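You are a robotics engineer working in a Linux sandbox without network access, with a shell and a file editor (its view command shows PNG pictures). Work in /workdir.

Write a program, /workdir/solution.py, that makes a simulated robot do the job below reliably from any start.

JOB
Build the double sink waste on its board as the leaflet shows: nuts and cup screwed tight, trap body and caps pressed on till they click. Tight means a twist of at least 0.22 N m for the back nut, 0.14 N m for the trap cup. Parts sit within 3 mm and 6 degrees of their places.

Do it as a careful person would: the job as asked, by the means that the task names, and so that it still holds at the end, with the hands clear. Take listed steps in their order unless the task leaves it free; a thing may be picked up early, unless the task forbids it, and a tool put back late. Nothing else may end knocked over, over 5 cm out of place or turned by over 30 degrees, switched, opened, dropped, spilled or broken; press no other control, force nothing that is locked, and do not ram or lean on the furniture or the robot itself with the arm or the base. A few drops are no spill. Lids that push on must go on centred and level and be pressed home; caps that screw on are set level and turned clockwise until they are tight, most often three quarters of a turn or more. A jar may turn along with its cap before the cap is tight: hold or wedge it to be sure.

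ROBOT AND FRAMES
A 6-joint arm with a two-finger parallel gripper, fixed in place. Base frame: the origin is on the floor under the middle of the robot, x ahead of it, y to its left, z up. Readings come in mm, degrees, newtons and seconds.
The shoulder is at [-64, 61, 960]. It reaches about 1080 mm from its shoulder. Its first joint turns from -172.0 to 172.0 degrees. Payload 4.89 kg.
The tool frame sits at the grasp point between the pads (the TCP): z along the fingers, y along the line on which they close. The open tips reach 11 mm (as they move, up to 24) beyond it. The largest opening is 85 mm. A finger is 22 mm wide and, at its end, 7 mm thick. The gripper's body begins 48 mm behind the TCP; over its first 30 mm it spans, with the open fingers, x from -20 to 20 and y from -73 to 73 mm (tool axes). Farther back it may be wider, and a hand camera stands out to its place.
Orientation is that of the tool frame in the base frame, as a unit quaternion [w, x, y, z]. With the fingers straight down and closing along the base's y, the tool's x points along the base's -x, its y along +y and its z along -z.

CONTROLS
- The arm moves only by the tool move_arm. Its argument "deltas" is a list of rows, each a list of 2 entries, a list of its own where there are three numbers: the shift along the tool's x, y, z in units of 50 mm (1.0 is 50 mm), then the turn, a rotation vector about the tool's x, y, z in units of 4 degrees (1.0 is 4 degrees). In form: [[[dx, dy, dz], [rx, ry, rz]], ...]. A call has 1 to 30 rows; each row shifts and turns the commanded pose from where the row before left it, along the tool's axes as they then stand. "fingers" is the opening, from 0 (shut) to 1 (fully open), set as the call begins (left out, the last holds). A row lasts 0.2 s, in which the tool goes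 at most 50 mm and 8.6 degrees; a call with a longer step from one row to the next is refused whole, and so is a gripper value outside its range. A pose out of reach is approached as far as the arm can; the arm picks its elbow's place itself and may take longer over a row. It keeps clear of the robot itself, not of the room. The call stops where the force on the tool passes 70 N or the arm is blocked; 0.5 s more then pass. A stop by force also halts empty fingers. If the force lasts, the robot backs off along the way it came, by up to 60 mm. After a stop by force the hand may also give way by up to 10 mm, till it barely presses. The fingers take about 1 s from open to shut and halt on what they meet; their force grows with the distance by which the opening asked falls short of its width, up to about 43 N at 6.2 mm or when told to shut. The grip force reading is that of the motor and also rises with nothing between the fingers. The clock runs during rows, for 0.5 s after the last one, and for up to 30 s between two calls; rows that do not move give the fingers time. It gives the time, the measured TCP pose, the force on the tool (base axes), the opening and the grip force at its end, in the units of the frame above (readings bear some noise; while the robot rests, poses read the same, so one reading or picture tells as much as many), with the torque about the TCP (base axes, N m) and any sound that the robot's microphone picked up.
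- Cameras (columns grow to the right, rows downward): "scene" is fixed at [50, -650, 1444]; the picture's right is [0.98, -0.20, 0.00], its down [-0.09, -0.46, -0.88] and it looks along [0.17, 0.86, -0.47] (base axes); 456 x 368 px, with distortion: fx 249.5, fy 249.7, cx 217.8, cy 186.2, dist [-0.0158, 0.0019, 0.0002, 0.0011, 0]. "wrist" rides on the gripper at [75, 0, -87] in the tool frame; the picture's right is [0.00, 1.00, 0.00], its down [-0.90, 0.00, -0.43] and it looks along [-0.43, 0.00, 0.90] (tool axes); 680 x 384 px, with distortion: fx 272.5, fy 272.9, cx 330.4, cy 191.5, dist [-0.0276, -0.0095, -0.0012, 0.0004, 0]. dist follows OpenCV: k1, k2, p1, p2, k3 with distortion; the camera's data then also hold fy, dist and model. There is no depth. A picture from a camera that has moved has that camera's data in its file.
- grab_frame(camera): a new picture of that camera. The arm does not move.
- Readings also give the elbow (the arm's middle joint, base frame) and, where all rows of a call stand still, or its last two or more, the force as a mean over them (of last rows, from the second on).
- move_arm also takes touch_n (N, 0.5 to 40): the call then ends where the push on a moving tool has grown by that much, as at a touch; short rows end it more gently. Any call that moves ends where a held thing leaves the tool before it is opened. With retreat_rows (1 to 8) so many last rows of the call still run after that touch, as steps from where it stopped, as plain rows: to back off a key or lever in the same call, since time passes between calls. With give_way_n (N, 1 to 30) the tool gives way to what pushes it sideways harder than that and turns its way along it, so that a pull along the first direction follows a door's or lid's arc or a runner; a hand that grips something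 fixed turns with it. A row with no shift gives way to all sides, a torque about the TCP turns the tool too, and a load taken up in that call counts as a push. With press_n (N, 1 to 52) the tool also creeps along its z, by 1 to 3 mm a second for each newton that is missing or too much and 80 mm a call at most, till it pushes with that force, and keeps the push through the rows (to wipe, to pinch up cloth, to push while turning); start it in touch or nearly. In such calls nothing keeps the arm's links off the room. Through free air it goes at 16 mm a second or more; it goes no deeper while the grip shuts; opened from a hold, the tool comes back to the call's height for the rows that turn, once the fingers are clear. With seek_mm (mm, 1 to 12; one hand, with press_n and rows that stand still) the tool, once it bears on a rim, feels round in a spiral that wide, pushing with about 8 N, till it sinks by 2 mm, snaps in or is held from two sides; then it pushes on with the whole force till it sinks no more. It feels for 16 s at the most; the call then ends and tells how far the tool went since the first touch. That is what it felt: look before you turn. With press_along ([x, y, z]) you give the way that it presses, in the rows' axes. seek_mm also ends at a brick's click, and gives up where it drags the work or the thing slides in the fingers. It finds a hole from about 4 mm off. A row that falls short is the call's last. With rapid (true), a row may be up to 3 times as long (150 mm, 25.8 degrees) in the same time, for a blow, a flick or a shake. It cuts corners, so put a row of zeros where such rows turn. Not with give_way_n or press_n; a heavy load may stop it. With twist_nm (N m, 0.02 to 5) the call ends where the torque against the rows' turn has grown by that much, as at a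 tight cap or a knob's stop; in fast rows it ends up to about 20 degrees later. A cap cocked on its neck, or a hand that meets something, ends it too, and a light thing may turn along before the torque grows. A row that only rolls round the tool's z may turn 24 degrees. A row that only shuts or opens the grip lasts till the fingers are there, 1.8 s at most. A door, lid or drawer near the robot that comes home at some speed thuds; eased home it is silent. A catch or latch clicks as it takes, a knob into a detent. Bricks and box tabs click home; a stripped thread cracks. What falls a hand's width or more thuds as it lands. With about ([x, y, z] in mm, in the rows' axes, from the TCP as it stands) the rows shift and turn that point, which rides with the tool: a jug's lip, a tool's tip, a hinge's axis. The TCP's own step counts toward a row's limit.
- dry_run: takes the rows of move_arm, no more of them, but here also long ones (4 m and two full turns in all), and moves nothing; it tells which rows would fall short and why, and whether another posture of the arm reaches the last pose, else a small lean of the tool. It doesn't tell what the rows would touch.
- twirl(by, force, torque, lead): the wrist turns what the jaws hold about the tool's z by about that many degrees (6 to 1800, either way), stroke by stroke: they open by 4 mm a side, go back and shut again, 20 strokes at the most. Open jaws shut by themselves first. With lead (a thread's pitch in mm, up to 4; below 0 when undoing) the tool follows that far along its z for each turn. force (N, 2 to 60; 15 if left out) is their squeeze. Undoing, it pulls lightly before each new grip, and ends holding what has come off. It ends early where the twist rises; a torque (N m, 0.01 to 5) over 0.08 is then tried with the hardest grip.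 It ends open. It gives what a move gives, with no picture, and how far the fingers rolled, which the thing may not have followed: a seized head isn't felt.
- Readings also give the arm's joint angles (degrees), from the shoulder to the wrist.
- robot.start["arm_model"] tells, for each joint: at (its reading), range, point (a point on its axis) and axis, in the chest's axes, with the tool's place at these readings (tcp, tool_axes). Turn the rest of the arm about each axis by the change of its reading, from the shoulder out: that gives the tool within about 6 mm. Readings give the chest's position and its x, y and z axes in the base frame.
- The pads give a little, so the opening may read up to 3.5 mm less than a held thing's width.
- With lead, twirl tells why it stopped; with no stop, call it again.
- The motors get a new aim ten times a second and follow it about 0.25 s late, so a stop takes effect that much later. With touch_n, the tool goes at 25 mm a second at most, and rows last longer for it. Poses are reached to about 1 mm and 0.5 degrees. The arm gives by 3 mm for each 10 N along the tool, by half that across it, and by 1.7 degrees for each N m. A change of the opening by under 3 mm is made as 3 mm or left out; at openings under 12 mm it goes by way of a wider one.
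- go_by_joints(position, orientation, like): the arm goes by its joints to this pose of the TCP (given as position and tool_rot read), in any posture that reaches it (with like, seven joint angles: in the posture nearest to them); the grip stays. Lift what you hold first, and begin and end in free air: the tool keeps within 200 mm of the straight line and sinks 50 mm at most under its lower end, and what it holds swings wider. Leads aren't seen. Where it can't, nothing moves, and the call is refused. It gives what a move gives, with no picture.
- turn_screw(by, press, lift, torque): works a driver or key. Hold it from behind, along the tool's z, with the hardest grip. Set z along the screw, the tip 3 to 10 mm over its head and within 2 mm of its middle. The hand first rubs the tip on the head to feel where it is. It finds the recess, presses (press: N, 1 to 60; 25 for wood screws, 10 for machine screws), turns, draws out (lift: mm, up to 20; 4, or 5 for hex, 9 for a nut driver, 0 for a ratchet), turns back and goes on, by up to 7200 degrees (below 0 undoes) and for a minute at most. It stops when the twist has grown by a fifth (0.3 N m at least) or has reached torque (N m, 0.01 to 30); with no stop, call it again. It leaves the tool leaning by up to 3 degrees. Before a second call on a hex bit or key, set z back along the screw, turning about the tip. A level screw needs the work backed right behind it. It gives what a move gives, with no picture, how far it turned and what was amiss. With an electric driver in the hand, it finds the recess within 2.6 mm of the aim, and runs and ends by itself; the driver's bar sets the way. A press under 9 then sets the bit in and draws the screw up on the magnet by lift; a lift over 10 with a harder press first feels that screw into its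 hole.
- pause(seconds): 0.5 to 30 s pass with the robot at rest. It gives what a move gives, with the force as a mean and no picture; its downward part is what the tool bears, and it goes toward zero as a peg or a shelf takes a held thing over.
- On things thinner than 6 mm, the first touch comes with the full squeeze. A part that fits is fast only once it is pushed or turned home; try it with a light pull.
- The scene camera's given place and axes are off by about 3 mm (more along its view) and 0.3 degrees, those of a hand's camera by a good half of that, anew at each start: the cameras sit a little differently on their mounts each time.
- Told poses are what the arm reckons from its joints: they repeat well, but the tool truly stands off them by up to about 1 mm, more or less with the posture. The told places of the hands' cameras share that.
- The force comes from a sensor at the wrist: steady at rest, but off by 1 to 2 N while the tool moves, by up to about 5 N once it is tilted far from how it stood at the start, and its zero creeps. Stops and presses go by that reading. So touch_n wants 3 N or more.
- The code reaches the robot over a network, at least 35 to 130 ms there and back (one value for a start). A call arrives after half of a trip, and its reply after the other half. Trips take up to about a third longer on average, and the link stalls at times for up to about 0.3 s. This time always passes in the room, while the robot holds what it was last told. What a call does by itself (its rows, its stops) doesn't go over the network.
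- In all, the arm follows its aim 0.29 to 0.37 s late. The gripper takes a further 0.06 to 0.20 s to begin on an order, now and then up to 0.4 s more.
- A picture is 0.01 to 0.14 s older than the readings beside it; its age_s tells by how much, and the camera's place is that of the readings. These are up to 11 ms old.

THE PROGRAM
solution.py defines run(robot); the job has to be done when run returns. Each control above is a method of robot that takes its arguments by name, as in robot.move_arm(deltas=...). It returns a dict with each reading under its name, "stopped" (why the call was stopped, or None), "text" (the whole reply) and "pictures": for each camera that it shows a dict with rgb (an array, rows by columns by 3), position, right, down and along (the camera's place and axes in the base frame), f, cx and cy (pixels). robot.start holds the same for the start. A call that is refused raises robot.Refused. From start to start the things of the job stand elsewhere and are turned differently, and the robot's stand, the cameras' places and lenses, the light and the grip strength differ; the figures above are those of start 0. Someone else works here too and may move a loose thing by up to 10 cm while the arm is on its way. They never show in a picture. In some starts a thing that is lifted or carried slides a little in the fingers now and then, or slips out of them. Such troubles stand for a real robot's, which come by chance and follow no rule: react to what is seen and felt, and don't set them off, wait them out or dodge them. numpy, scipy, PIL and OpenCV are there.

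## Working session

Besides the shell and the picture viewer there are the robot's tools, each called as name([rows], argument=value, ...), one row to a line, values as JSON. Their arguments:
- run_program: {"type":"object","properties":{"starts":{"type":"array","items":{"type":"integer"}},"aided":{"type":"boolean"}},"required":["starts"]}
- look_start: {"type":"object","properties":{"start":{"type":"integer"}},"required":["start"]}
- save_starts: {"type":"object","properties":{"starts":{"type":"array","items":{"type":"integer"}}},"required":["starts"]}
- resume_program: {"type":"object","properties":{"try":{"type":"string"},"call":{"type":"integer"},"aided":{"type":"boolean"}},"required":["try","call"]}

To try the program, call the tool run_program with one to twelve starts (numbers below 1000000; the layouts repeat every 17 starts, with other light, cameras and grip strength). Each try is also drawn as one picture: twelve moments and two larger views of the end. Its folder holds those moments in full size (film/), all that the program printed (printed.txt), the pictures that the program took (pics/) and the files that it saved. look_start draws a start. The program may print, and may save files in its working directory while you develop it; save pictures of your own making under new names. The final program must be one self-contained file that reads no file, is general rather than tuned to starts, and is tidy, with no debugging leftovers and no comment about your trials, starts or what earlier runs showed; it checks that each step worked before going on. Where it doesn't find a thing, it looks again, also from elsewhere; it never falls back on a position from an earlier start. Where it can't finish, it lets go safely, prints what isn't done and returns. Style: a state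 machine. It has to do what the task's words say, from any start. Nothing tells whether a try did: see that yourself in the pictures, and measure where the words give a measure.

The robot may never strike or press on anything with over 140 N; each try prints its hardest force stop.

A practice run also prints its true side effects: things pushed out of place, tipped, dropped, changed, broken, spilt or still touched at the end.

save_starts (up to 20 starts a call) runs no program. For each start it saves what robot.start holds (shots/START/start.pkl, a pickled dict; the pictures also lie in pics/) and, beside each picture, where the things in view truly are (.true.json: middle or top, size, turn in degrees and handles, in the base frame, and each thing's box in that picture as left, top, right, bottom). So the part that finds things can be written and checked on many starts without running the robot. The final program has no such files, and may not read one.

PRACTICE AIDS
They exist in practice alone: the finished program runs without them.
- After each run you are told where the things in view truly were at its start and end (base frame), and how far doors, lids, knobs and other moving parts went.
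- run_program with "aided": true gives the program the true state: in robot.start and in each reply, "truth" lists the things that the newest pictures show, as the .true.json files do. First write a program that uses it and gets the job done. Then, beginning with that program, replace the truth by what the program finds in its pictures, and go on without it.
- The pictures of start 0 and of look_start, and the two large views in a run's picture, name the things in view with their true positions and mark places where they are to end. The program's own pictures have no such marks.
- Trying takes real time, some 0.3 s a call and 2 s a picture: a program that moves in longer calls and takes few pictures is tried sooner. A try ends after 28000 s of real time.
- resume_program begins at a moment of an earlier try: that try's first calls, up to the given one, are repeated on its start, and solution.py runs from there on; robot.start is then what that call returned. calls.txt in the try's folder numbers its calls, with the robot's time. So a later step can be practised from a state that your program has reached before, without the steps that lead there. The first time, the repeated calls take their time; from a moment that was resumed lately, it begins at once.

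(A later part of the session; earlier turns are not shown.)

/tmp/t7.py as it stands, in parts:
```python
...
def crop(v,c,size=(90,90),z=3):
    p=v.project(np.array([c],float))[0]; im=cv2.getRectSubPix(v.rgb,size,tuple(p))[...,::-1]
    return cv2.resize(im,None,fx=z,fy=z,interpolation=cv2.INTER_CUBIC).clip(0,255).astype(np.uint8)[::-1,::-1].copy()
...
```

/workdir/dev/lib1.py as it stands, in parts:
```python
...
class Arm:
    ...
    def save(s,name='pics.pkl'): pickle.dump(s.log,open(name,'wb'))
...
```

View /tmp/m160.png

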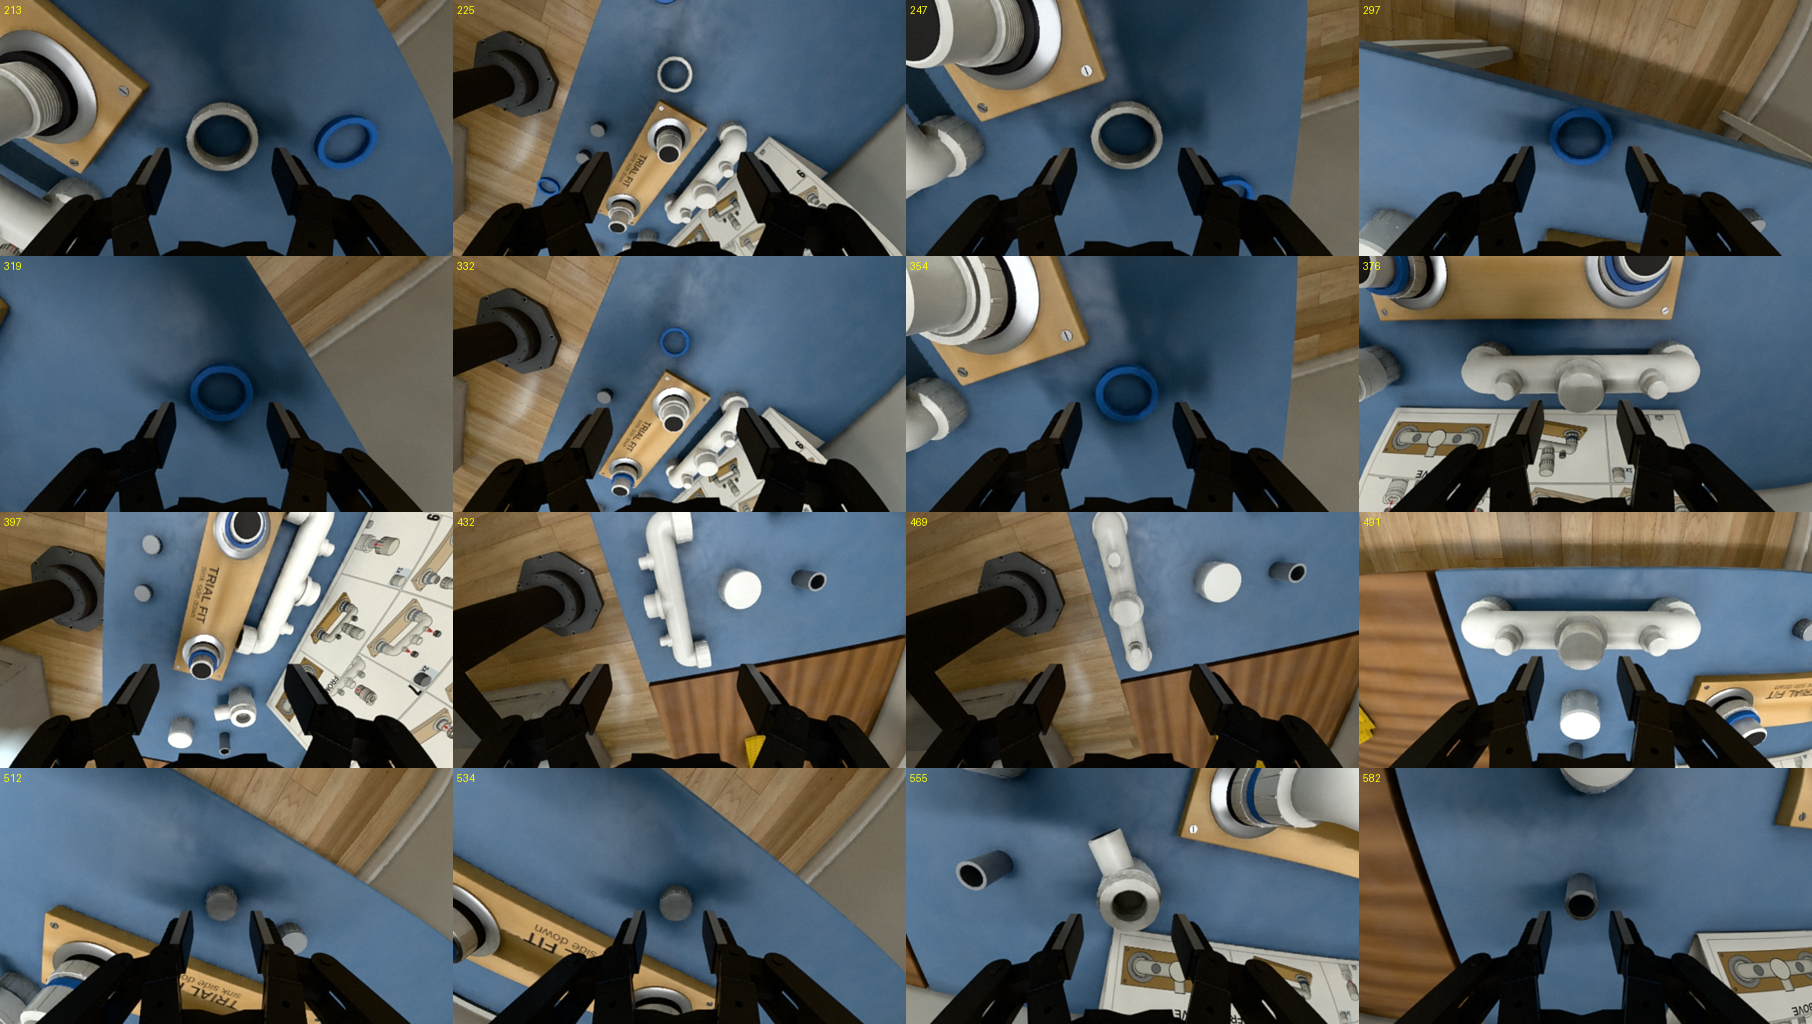

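```bash
cd /workdir && python - <<'P'
from PIL import Image, ImageDraw
W,H=480,270
M=Image.new('RGB',(W*4,H*3))
for k,s in enumerate(range(150,162)):
    im=Image.open(f'runs/061_start{s}/film.png').convert('RGB').crop((640,619,1280,981)).resize((W,H))
    ImageDraw.Draw(im).text((4,4),str(s),fill=(255,0,0))
    M.paste(im,(k%4*W,k//4*H))
M.save('/tmp/ends.png')
P
for s in $(seq 150 161); do cmp solution.py runs/061_start$s/solution.py; done; sed -n 935,1300p solution.py
```

```text
        return self.part.width(self.pose.yaw)

    def pose_for(self, foot, turn=0.0):
        """The tool's pose that brings the part to this foot, turned by so much."""
        turned = rotation(turn * UP)
        return Pose(foot + turned @ (self.pose.at - self.part.foot), self.pose.yaw + turn, turned @ self.pose.lean)

    def part_at(self, pose):
        turned, yaw = pose.axes @ self.pose.axes.T, self.part.yaw + pose.yaw - self.pose.yaw
        return Part(self.part.kind, pose.at + turned @ (self.part.foot - self.pose.at), yaw,
                    rotation(-yaw * UP) @ turned @ self.part.axes)

    def swung(self, angle, level):
        """This grip after a swing of the hand about its closing line, with the part resting on this level."""
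        pose = Pose(self.pose.at, self.pose.yaw, self.pose.lean + lean_toward(self.pose.yaw + 180, angle))
        part = self.part_at(pose)
        return Grip(part.resting_on(level), pose.moved((level - part.bottom) * UP))


def grip_pose(part, yaw, lean=0.0):
    """The pose that grips the part by its upper end. With a lean above zero the camera is on top."""
    kind, axis = part.kind, UP if part.by_wall else part.axes[:, 2]
    pose = Pose(np.zeros(3), yaw, lean_toward(yaw + 180, lean))
    fingers = pose.axes[:, 2]
    cos, sin = -axis @ fingers, np.linalg.norm(np.cross(axis, fingers))
    depth = kind.height / 2 if part.end_on(yaw) else kind.height - kind.grip_level - PAD_HALF_WIDTH * sin
    beyond = min(12 * sin, 6, kind.radius - 2.5 - PAD_HALF_WIDTH * abs(cos))
    level = kind.height - depth if part.tilt < UPSIDE_DOWN else depth
    aside = part.by_wall * kind.wall * unit(heading(yaw + 90) @ part.axes * (1, 1, 0))
    tips = part.to_base(level * UP + aside) + beyond * unit(fingers + cos * axis)
    return pose.placed(tips - tip_reach(part.width(yaw)) * fingers)


def hover(pose, part):
    """The pose from which the fingers go down round a part."""
    return pose.raised_to(part.summit + 22 + tip_reach(part.width(pose.yaw)))


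def clearance(balls, pillars):
    beside = np.linalg.norm(balls[:, None, :2] - pillars[:, :2], axis=-1) - pillars[:, 3]
    above = balls[:, None, 2] - pillars[:, 2]
    distance = np.where((beside > 0) & (above > 0), np.hypot(beside, above), np.maximum(beside, above))
    return (distance - balls[:, None, 3]).min()


class Scene:
    """What is known to stand on the table, and the moves that keep clear of it."""

    def __init__(self, linkage, tops):
        self.linkage = linkage
        self.table = tops[0][2] - WASTE_HEIGHT
        self.middle = at_height(tops.mean(0), self.table)
        outward = linkage.azimuth(self.middle)
        self.back = outward + wrap(2 * (bearing(tops[1] - tops[0]) + 90 - outward)) / 2
        self.wastes = [Part(WASTE, at_height(top, self.table)) for top in tops]
        self.built, self.loose = list(self.wastes), []
        self.board = np.array([(*self.point(depth * (BOARD_DEPTH / 2 - radius), side * (BOARD_LENGTH / 2 - radius),
                                            BOARD_HEIGHT), radius + 1)
                               for radius, depths, sides in ((20, 5, 20), (4, 2, 41), (4, 13, 2))
                               for depth in np.linspace(-1, 1, depths) for side in np.linspace(-1, 1, sides)])
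        self.leaflet = self.blocked = np.zeros((0, 4))
        self.edge, self.walls = None, (self.back, self.back + 90)
        self.failed_yaws = []

    def point(self, depth=0.0, side=0.0, level=0.0):
        return self.middle + depth * heading(self.back) + side * heading(self.back + 90) + level * UP

    def seat(self, fit, side):
        return Part(fit.kind, self.point(0, side, fit.home), self.back + (90 if fit.kind is PIPE else 0))

    def parts(self, but=None):
        return [part for part in self.built + self.loose if part is not but]

    def missing(self, kind):
        return kind.count - sum(part.kind is kind for part in self.parts())

    def pillars(self, but=None):
        return np.vstack([self.board, self.leaflet] + [part.pillars() for part in self.parts(but)])

    def mark_blocked(self, part):
        """Notes that something unknown stands under this part."""
        self.blocked = np.vstack([self.blocked, part.footprint() + (0, 0, 0, 20)])

    def room_to_edge(self, point):
        return cv2.pointPolygonTest(self.edge, (float(point[0]), float(point[1])), True)

    def room_to_wall(self, balls, way):
        """Room between the balls and the wall that may stand at the table's edge in this direction."""
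        return (self.edge[:, 0] @ heading(way)[:2]).max() - (balls[:, :3] @ heading(way) + balls[:, 3]).max()

    def is_open(self, part):
        """Whether a part could rest so: on the table or on something known, within nothing, and not too far off."""
        centre = part.centre
        if self.room_to_edge(centre) < -10 or apart(centre, self.linkage.hub) > 1120 or part.bottom < self.table - 5:
            return False
        pillars = self.pillars()
        touched = (plan_gaps(part.footprint(), pillars) < 0).any(0)
        probes, tall = centre + part.kind.wall * heading(np.arange(0, 360, 60)), pillars[:, 2] > self.table + LOW_RING
        return (part.bottom < pillars[touched, 2].max(initial=self.table) + 5
                and any(clearance(np.array([(*probe, 2)]), pillars[tall]) > 0 for probe in probes))

    def off_the_walls(self, pose):
        """The pose, drawn in till it is within reach and the hand is free to turn."""
        for way in self.walls:
            balls = np.vstack([self.linkage.balls(pose, FULL_GAP), (*pose.at, 110)])
            pose = pose.moved(min(0, self.room_to_wall(balls, way) - 10) * heading(way))
        return self.linkage.within_reach(pose)

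    def above_all(self, pose):
        """The pose, drawn in and raised till the open hand is clear of everything."""
        pillars = self.pillars()
        while clearance(self.linkage.balls(self.off_the_walls(pose), FULL_GAP), pillars) < 15:
            pose = pose.moved(10 * UP)
        return self.off_the_walls(pose)

    def in_the_way(self, part):
        """Whether a loose part stands where the hand has yet to work round a waste."""
        if sum(built.kind is SEAL for built in self.built) == SEAL.count:
            return False
        nuts = [Part(NUT, waste.foot + 30 * UP) for waste in self.wastes]
        hands = [self.linkage.balls(grip_pose(nut, yaw), 72) for nut in nuts for yaw in range(0, 360, 20)]
        return clearance(np.vstack(hands), part.pillars()) < 5

    def yaws_at(self, point, spacing=10):
        return self.linkage.swing(point) + np.arange(-160, 161, spacing)

    def standing_grips(self, part, lean):
        """Yaw, lean and swing of the grips on a standing part that have this lean."""
        if lean:
            outward = self.linkage.azimuth(part.foot)
            return [(outward + way * 180 + skew, lean, 0) for way in (-1, 1) for skew in range(-50, 51, 5)]
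        if part.kind is PIPE:
            return [(part.yaw + 90 + half_turn, 0, 0) for half_turn in range(-540, 541, 180)]
        return [(yaw, 0, 0) for yaw in self.yaws_at(part.foot)]

    def righting_grips(self, part, goal):
        """Yaw, lean and swing of the grips with which a toppled part can be swung to this tilt."""
        axis, grips = part.axes[:, 2], []
        if part.tilt < UPSIDE_DOWN:
            yaws = bearing(axis) + np.arange(-540, 541, 180)
        elif part.kind.period:
            yaws = bearing(part.axes[:, 0]) + np.arange(-450, 451, 180)
        else:
            yaws = self.yaws_at(part.foot, 20)
        for yaw in yaws:
            tilt = np.degrees(np.arctan2(axis @ heading(yaw), axis[2]))
            for swing in {wrap(goal - tilt), wrap(-goal - tilt)}:
                grips += [(yaw, lean, swing) for lean in range(-60, 61, 5)
                          if abs(lean + swing) <= 60 and (part.tilt >= UPSIDE_DOWN or abs(tilt - lean) <= 100)]
        return grips

    def shifting_grips(self, part):
        """Yaw, lean and swing of the grips with which a part can only be moved, as it is, to a roomier place."""
        if 30 < part.tilt < UPSIDE_DOWN and not part.by_wall:
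            yaws = bearing(part.axes[:, 2]) + np.arange(-540, 541, 90)
        else:
            yaws = bearing(part.axes[:, 0]) + np.arange(-450, 451, 180 if part.kind is PIPE else 15)
        leans = (0, -15, 15, -30, 30, -45, 45, 55)
        return [(yaw, lean, 0) for yaw in yaws for lean in leans if part.width(yaw) < FULL_GAP]

    def can_work_at(self, pose, width, margin=6.0):
        """Whether the arm gets to this pose at ease, clear of the table and the walls."""
        if not self.linkage.can_reach(pose, margin) or pose.axes[:, 2] @ heading(self.linkage.azimuth(pose.at)) < -0.5:
            return False
        balls = self.linkage.balls(pose, width + ROOM_ROUND_PART)
        return self.room_to_table(pose) > 5 and all(self.room_to_wall(balls, way) > 0 for way in self.walls)

    def room_to_table(self, pose):
        """Room under the hand and the wrist, leaving out the fingertips."""
        balls = self.linkage.balls(pose, 0)
        return (balls[:, 2] - balls[:, 3])[balls[:, 3] > 5].min() - self.table

    def best_grip(self, part, grips, least_room, seat=None):
        """Of these grips, the handiest with enough room round the hand, from which the seat can be reached; or None."""
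        pillars, outward, options = self.pillars(but=part), self.linkage.azimuth(part.foot), []
        for yaw, lean, swing in grips:
            grip = Grip(part, grip_pose(part, yaw, lean))
            margin = 2 if lean >= 45 else 6
            if not all(self.can_work_at(pose, grip.width, margin) for pose in (grip.pose, hover(grip.pose, part))):
                continue
            if seat and part.kind.period and not self.turns_to(grip, seat):
                continue
            if swing and self.room_to_table(grip.swung(swing, self.table).pose) < 6:
                continue
            room = clearance(self.linkage.balls(grip.pose, grip.width + ROOM_ROUND_PART), pillars)
            bother = abs(wrap(yaw - outward - 180 * (lean > 0))) / 40 + max(abs(lean), abs(lean + swing)) / 2
            bother += 20 * sum(abs(wrap(2 * (yaw - failed))) < 50 for failed in self.failed_yaws)
            if room > least_room:
                options.append((min(room, 25) + 10 * min(room - 1, 0) - bother, yaw, lean, swing))
        return max(options)[1:] if options else None

    def plain_grip(self, part, seat=None):
        """Yaw, lean and swing of a grip from straight above on a standing part, fit for putting it on; or None."""
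        return self.best_grip(part, self.standing_grips(part, 0), 1, seat) if part.upright else None

    def any_grip(self, part):
        """Yaw, lean and swing of a grip of the first sort that can be made on this part; or None."""
        if part.upright:
            sorts = [(self.standing_grips(part, lean), 8 if lean else 1) for lean in LEANS]
        else:
            sorts = [(self.righting_grips(part, goal), 1) for goal in (0, 90) if not part.by_wall]
        sorts.append((self.shifting_grips(part), -6))
        return next(filter(None, (self.best_grip(part, grips, room) for grips, room in sorts)), None)

    def turns_to(self, grip, seat):
        """The turns of the hand with which it can bring the gripped part to its seat."""
        period = seat.kind.period or 20
        first = (seat.yaw - grip.part.yaw) % period if seat.kind.period else 0
        return [turn for turn in first + np.arange(-360, 360, period)
                if self.linkage.can_reach(grip.pose_for(seat.foot + 50 * UP, turn))]

    def plan_turn(self, grip, seat):
        """The turn that leaves the hand enough room at the seat, with the least turning."""
        beside = [part for part in self.parts() if apart(part.foot, seat.foot) > 5]
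        pillars = np.vstack([self.leaflet] + [part.pillars() for part in beside])

        def merit(turn):
            balls = self.linkage.balls(grip.pose_for(seat.foot, turn), seat.kind.width + ROOM_ROUND_PART)
            return min(clearance(balls, pillars), 15) - abs(turn) / 100
        return max(self.turns_to(grip, seat), key=merit)

    def free_places(self, part, pillars):
        """Feet and turns with which the part has room on the table, the roomy and near ones first."""
        cell, half_width = 5, 700
        grid = plan_grid(self.middle, half_width, cell, part.foot[2])
        free = np.zeros(grid.shape[:2], np.uint8)
        cv2.fillConvexPoly(free, ((self.edge[:, 0] - grid[0, 0, :2])[:, ::-1] / cell).round().astype(np.int32), 1)
        inland = cell * ndimage.distance_transform_edt(free)
        for x, y, _, radius in pillars / cell - (*grid[0, 0, :2] / cell, 0, 0):
            cv2.circle(free, (round(y), round(x)), round(radius), 0, -1)
        room_at = np.where(inland > 55, cell * ndimage.distance_transform_edt(free), 0)
        spacing, ample = (3, 38) if part.tilt < 45 else (8, 120)
        feet = grid[::spacing, ::spacing].reshape(-1, 3)
        feet = feet[abs(np.linalg.norm((feet - self.linkage.hub)[:, :2], axis=1) - 665) < 215]
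        shape, places = part.pillars() - (*part.foot, 0), []
        for turn in range(-360, 361, 30):
            index = ((feet - grid[0, 0])[:, None] + shape[:, :3] @ rotation(turn * UP).T)[..., :2] / cell
            room = (sample(room_at, index[..., ::-1]) - shape[:, 3]).min(1)
            cost = np.linalg.norm(feet - part.foot, axis=1) + abs(turn) / 10 - 20 * np.minimum(room, ample)
            places += [(cost[k], feet[k], turn) for k in np.flatnonzero(room > 12)]
        return [place[1:] for place in sorted(places, key=lambda place: place[0])]

    def plan_spot(self, grip):
        """The tool's pose that puts the part on a free place from which it is easy to take; or None."""
        pillars = np.vstack([self.pillars(), self.blocked])
        for foot, turn in self.free_places(grip.part, pillars)[:8000]:
            pose = grip.pose_for(foot, turn)
            if not self.can_work_at(pose, grip.width):
                continue
            spot = grip.part_at(pose)
            if (self.can_work_at(hover(pose, spot), grip.width)
                    and clearance(self.linkage.balls(pose, grip.width + ROOM_ROUND_PART), pillars) > 10
                    and not self.in_the_way(spot) and (spot.tilt < 45 or self.can_right(spot))):
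                return pose
        return None

    def awkward_parts(self):
        """The parts to be set down anew: those that are toppled, in the way or hard to take, or hem such a one in."""
        awkward = [part for part in self.loose if self.in_the_way(part) or not self.plain_grip(part)]
        stuck = [part for part in awkward if not self.any_grip(part)]
        awkward += [part for part in self.loose if any(overlap(part, other) > -35 for other in stuck)]
        return [part for part in awkward if part not in stuck]

    def can_right(self, part):
        return self.best_grip(part, self.righting_grips(part, 0 if part.tilt < UPSIDE_DOWN else 90), 1) is not None

    def plan_route(self, start, goal, gap, grip=None):
        """Poses that lead up from start, across at a height that clears everything, and down to the goal.

        A held part also clears the table, and gives a wide berth to loose parts, which someone may have moved.
        """
        pillars, room = self.pillars(), 18 if grip else 14
        if grip:
            widened = [part.pillars() + (0, 0, 0, WIDE_BERTH) for part in self.loose]
            pillars = np.vstack([pillars, (*self.middle, 2000), *widened])

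        def needed_rise(pose):
            shapes = self.linkage.balls(pose, gap)
            shapes[:, 2] -= shapes[:, 3]
            if grip:
                shapes = np.vstack([shapes, grip.part_at(pose).footprint()])
            near = plan_gaps(shapes, pillars) < room
            return np.max((pillars[:, 2] + room - shapes[:, None, 2])[near], initial=0)

        def route_through(stops):
            z = max(start.at[2], goal.at[2])
            while True:
                first, last = (self.linkage.within_reach(end.raised_to(z)) for end in (start, goal))
                route = [first, *(self.off_the_walls(stop.raised_to(z)) for stop in stops), last]
                rise = max(needed_rise(a.toward(b, share)) for a, b in zip(route, route[1:])
                           for share in np.linspace(0, 1, 2 + int(apart(a.at, b.at) / 20 + a.angle_to(b) / 15)))
                if rise < 1 or z > self.table + 400:
                    return route
                z += min(rise, 60)

        route = route_through([start, goal])
        if route[0].at[2] > max(start.at[2], goal.at[2], self.table + 150) + 30:
            half_way = start.toward(goal, 0.5)
            detours = [route_through([start, half_way.moved(-distance * heading(self.back)), goal])
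                       for distance in (100, 200)]
            route = min([route] + detours, key=lambda route: route[0].at[2] + 10 * len(route))
        return route + [goal]

    def plan_stage(self, start, goal, grip):
        """A pose on the way up to which the held part can be carried well below the route's height; or None."""
        height, best, best_gain = self.plan_route(start, goal, grip.width, grip)[0].at[2], None, 500
        for share in np.linspace(0.2, 0.9, 8):
            stop = start.toward(goal, share).raised_to(start.at[2])
            stage = self.plan_route(start, stop, grip.width, grip)[-3]
            gain = (height - stage.at[2] - 15) * apart(start.at, stage.at)
            if gain > best_gain:
                best, best_gain = stage, gain
        return best

# ---------------------------------------------------------------- the job

SURVEY_STOPS = ((-30, 520, 0), (0, 520, 0), (30, 520, 0), (27, 780, 10), (9, 780, 10), (-9, 780, 10), (-27, 780, 10))
MOST_SETBACKS, MOST_ROUNDS = 10, 40     # for any one step of the leaflet
FREE_TURN = 1030.0                      # that a nut or the cup runs down its thread before it may begin to bind
SLIDE = 6.5                             # by which a part may have slid down in the fingers and still be put on


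class Job:
    """The state machine. Each state is a method that returns the next state; None ends the run.

    find_board -> survey -> choose -> pick -> put_on -> (screw | square_outlet) -> check -> choose ... -> finish
    choose calls search for a missing part, and pick leads to set_aside for a part that has to be set down anew.
    A Setback leads to recover, and from there to take_off if the part may be on its seat.
    """

    def __init__(self, robot):
        self.robot = robot
        self.arm = Arm(robot)
        self.linkage = self.arm.linkage
        self.mount = np.zeros(6)
        self.steps = [(fit, side) for fit in LEAFLET for side in fit.sides]
        self.setbacks = self.rounds = 0
        self.scene = self.palette = self.overview = None
        self.part = self.grip = self.sought = self.last_seen = None
        self.vain_searches = []
        self.moving_aside = False
        self.swing = self.free_turn = 0.0

    def run(self):
        state = self.find_board
        while state:
            try:
                state = state()
            except Setback as setback:
                print(f"{state.__name__}: {setback}")
                self.setbacks += 1
                state = self.recover if self.setbacks <= MOST_SETBACKS else self.finish
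            except Exception as reason:     # a GiveUp, a refused call or any other fault
                print(f"{state.__name__}: {reason}")
                state = self.finish if state != self.finish else None
        for fit, _ in self.steps:
            print(f"not done: {fit.kind.name}")

    @property
    def fit(self):
        return self.steps[0][0]

    @property
    def seat(self):
        return self.scene.seat(*self.steps[0])
```

View /tmp/ends.png

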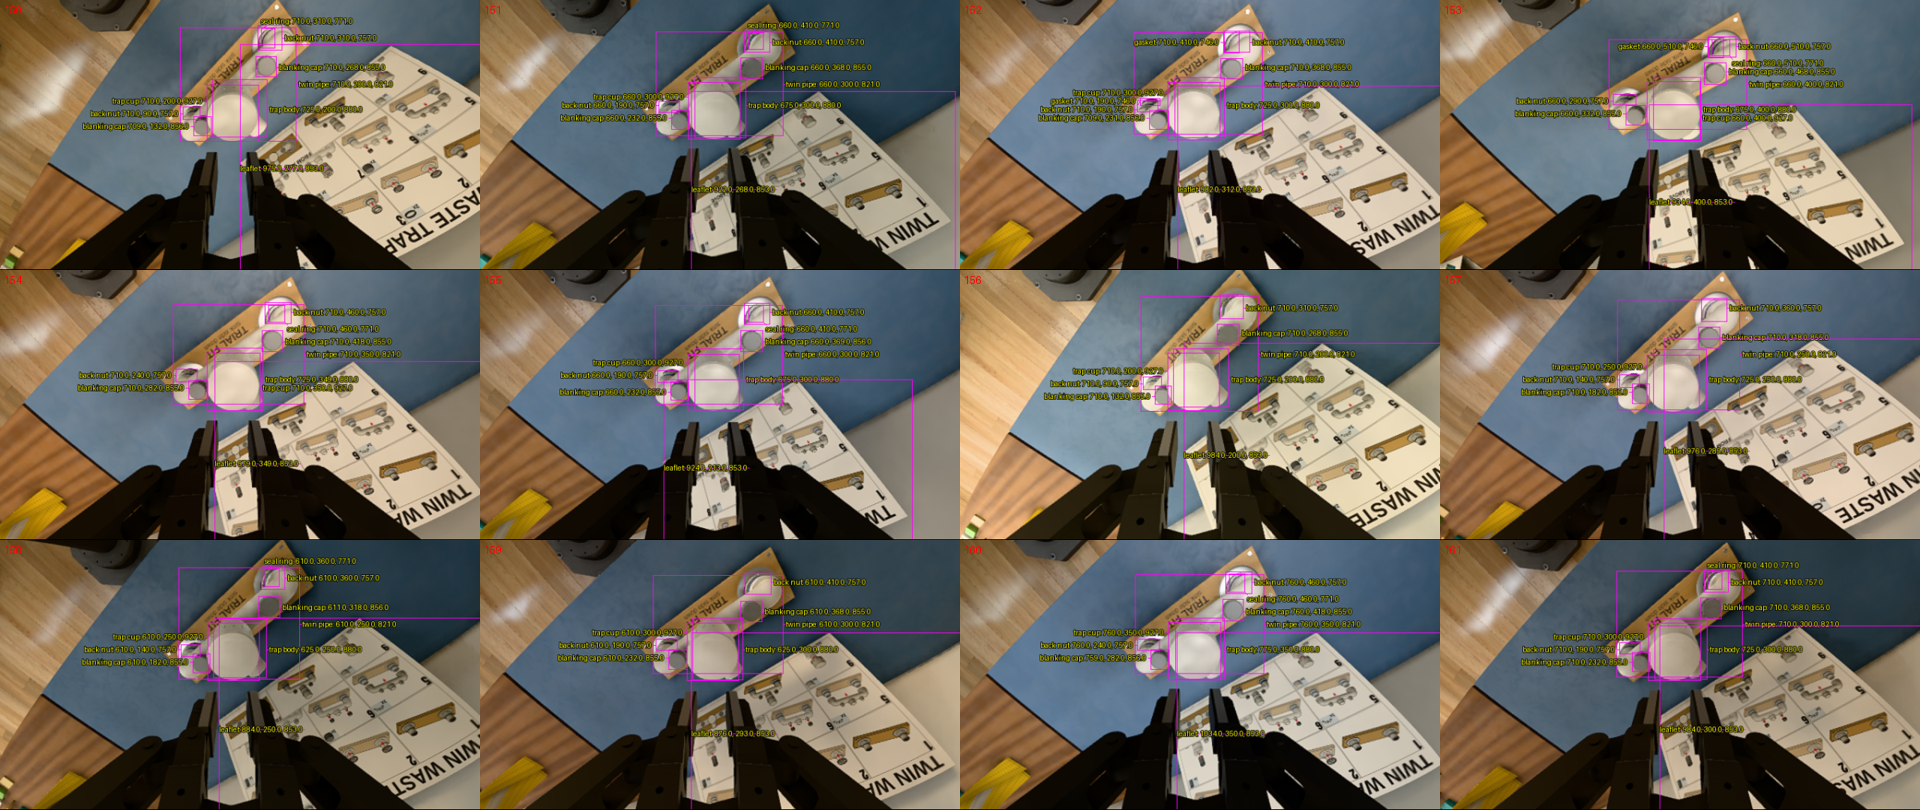

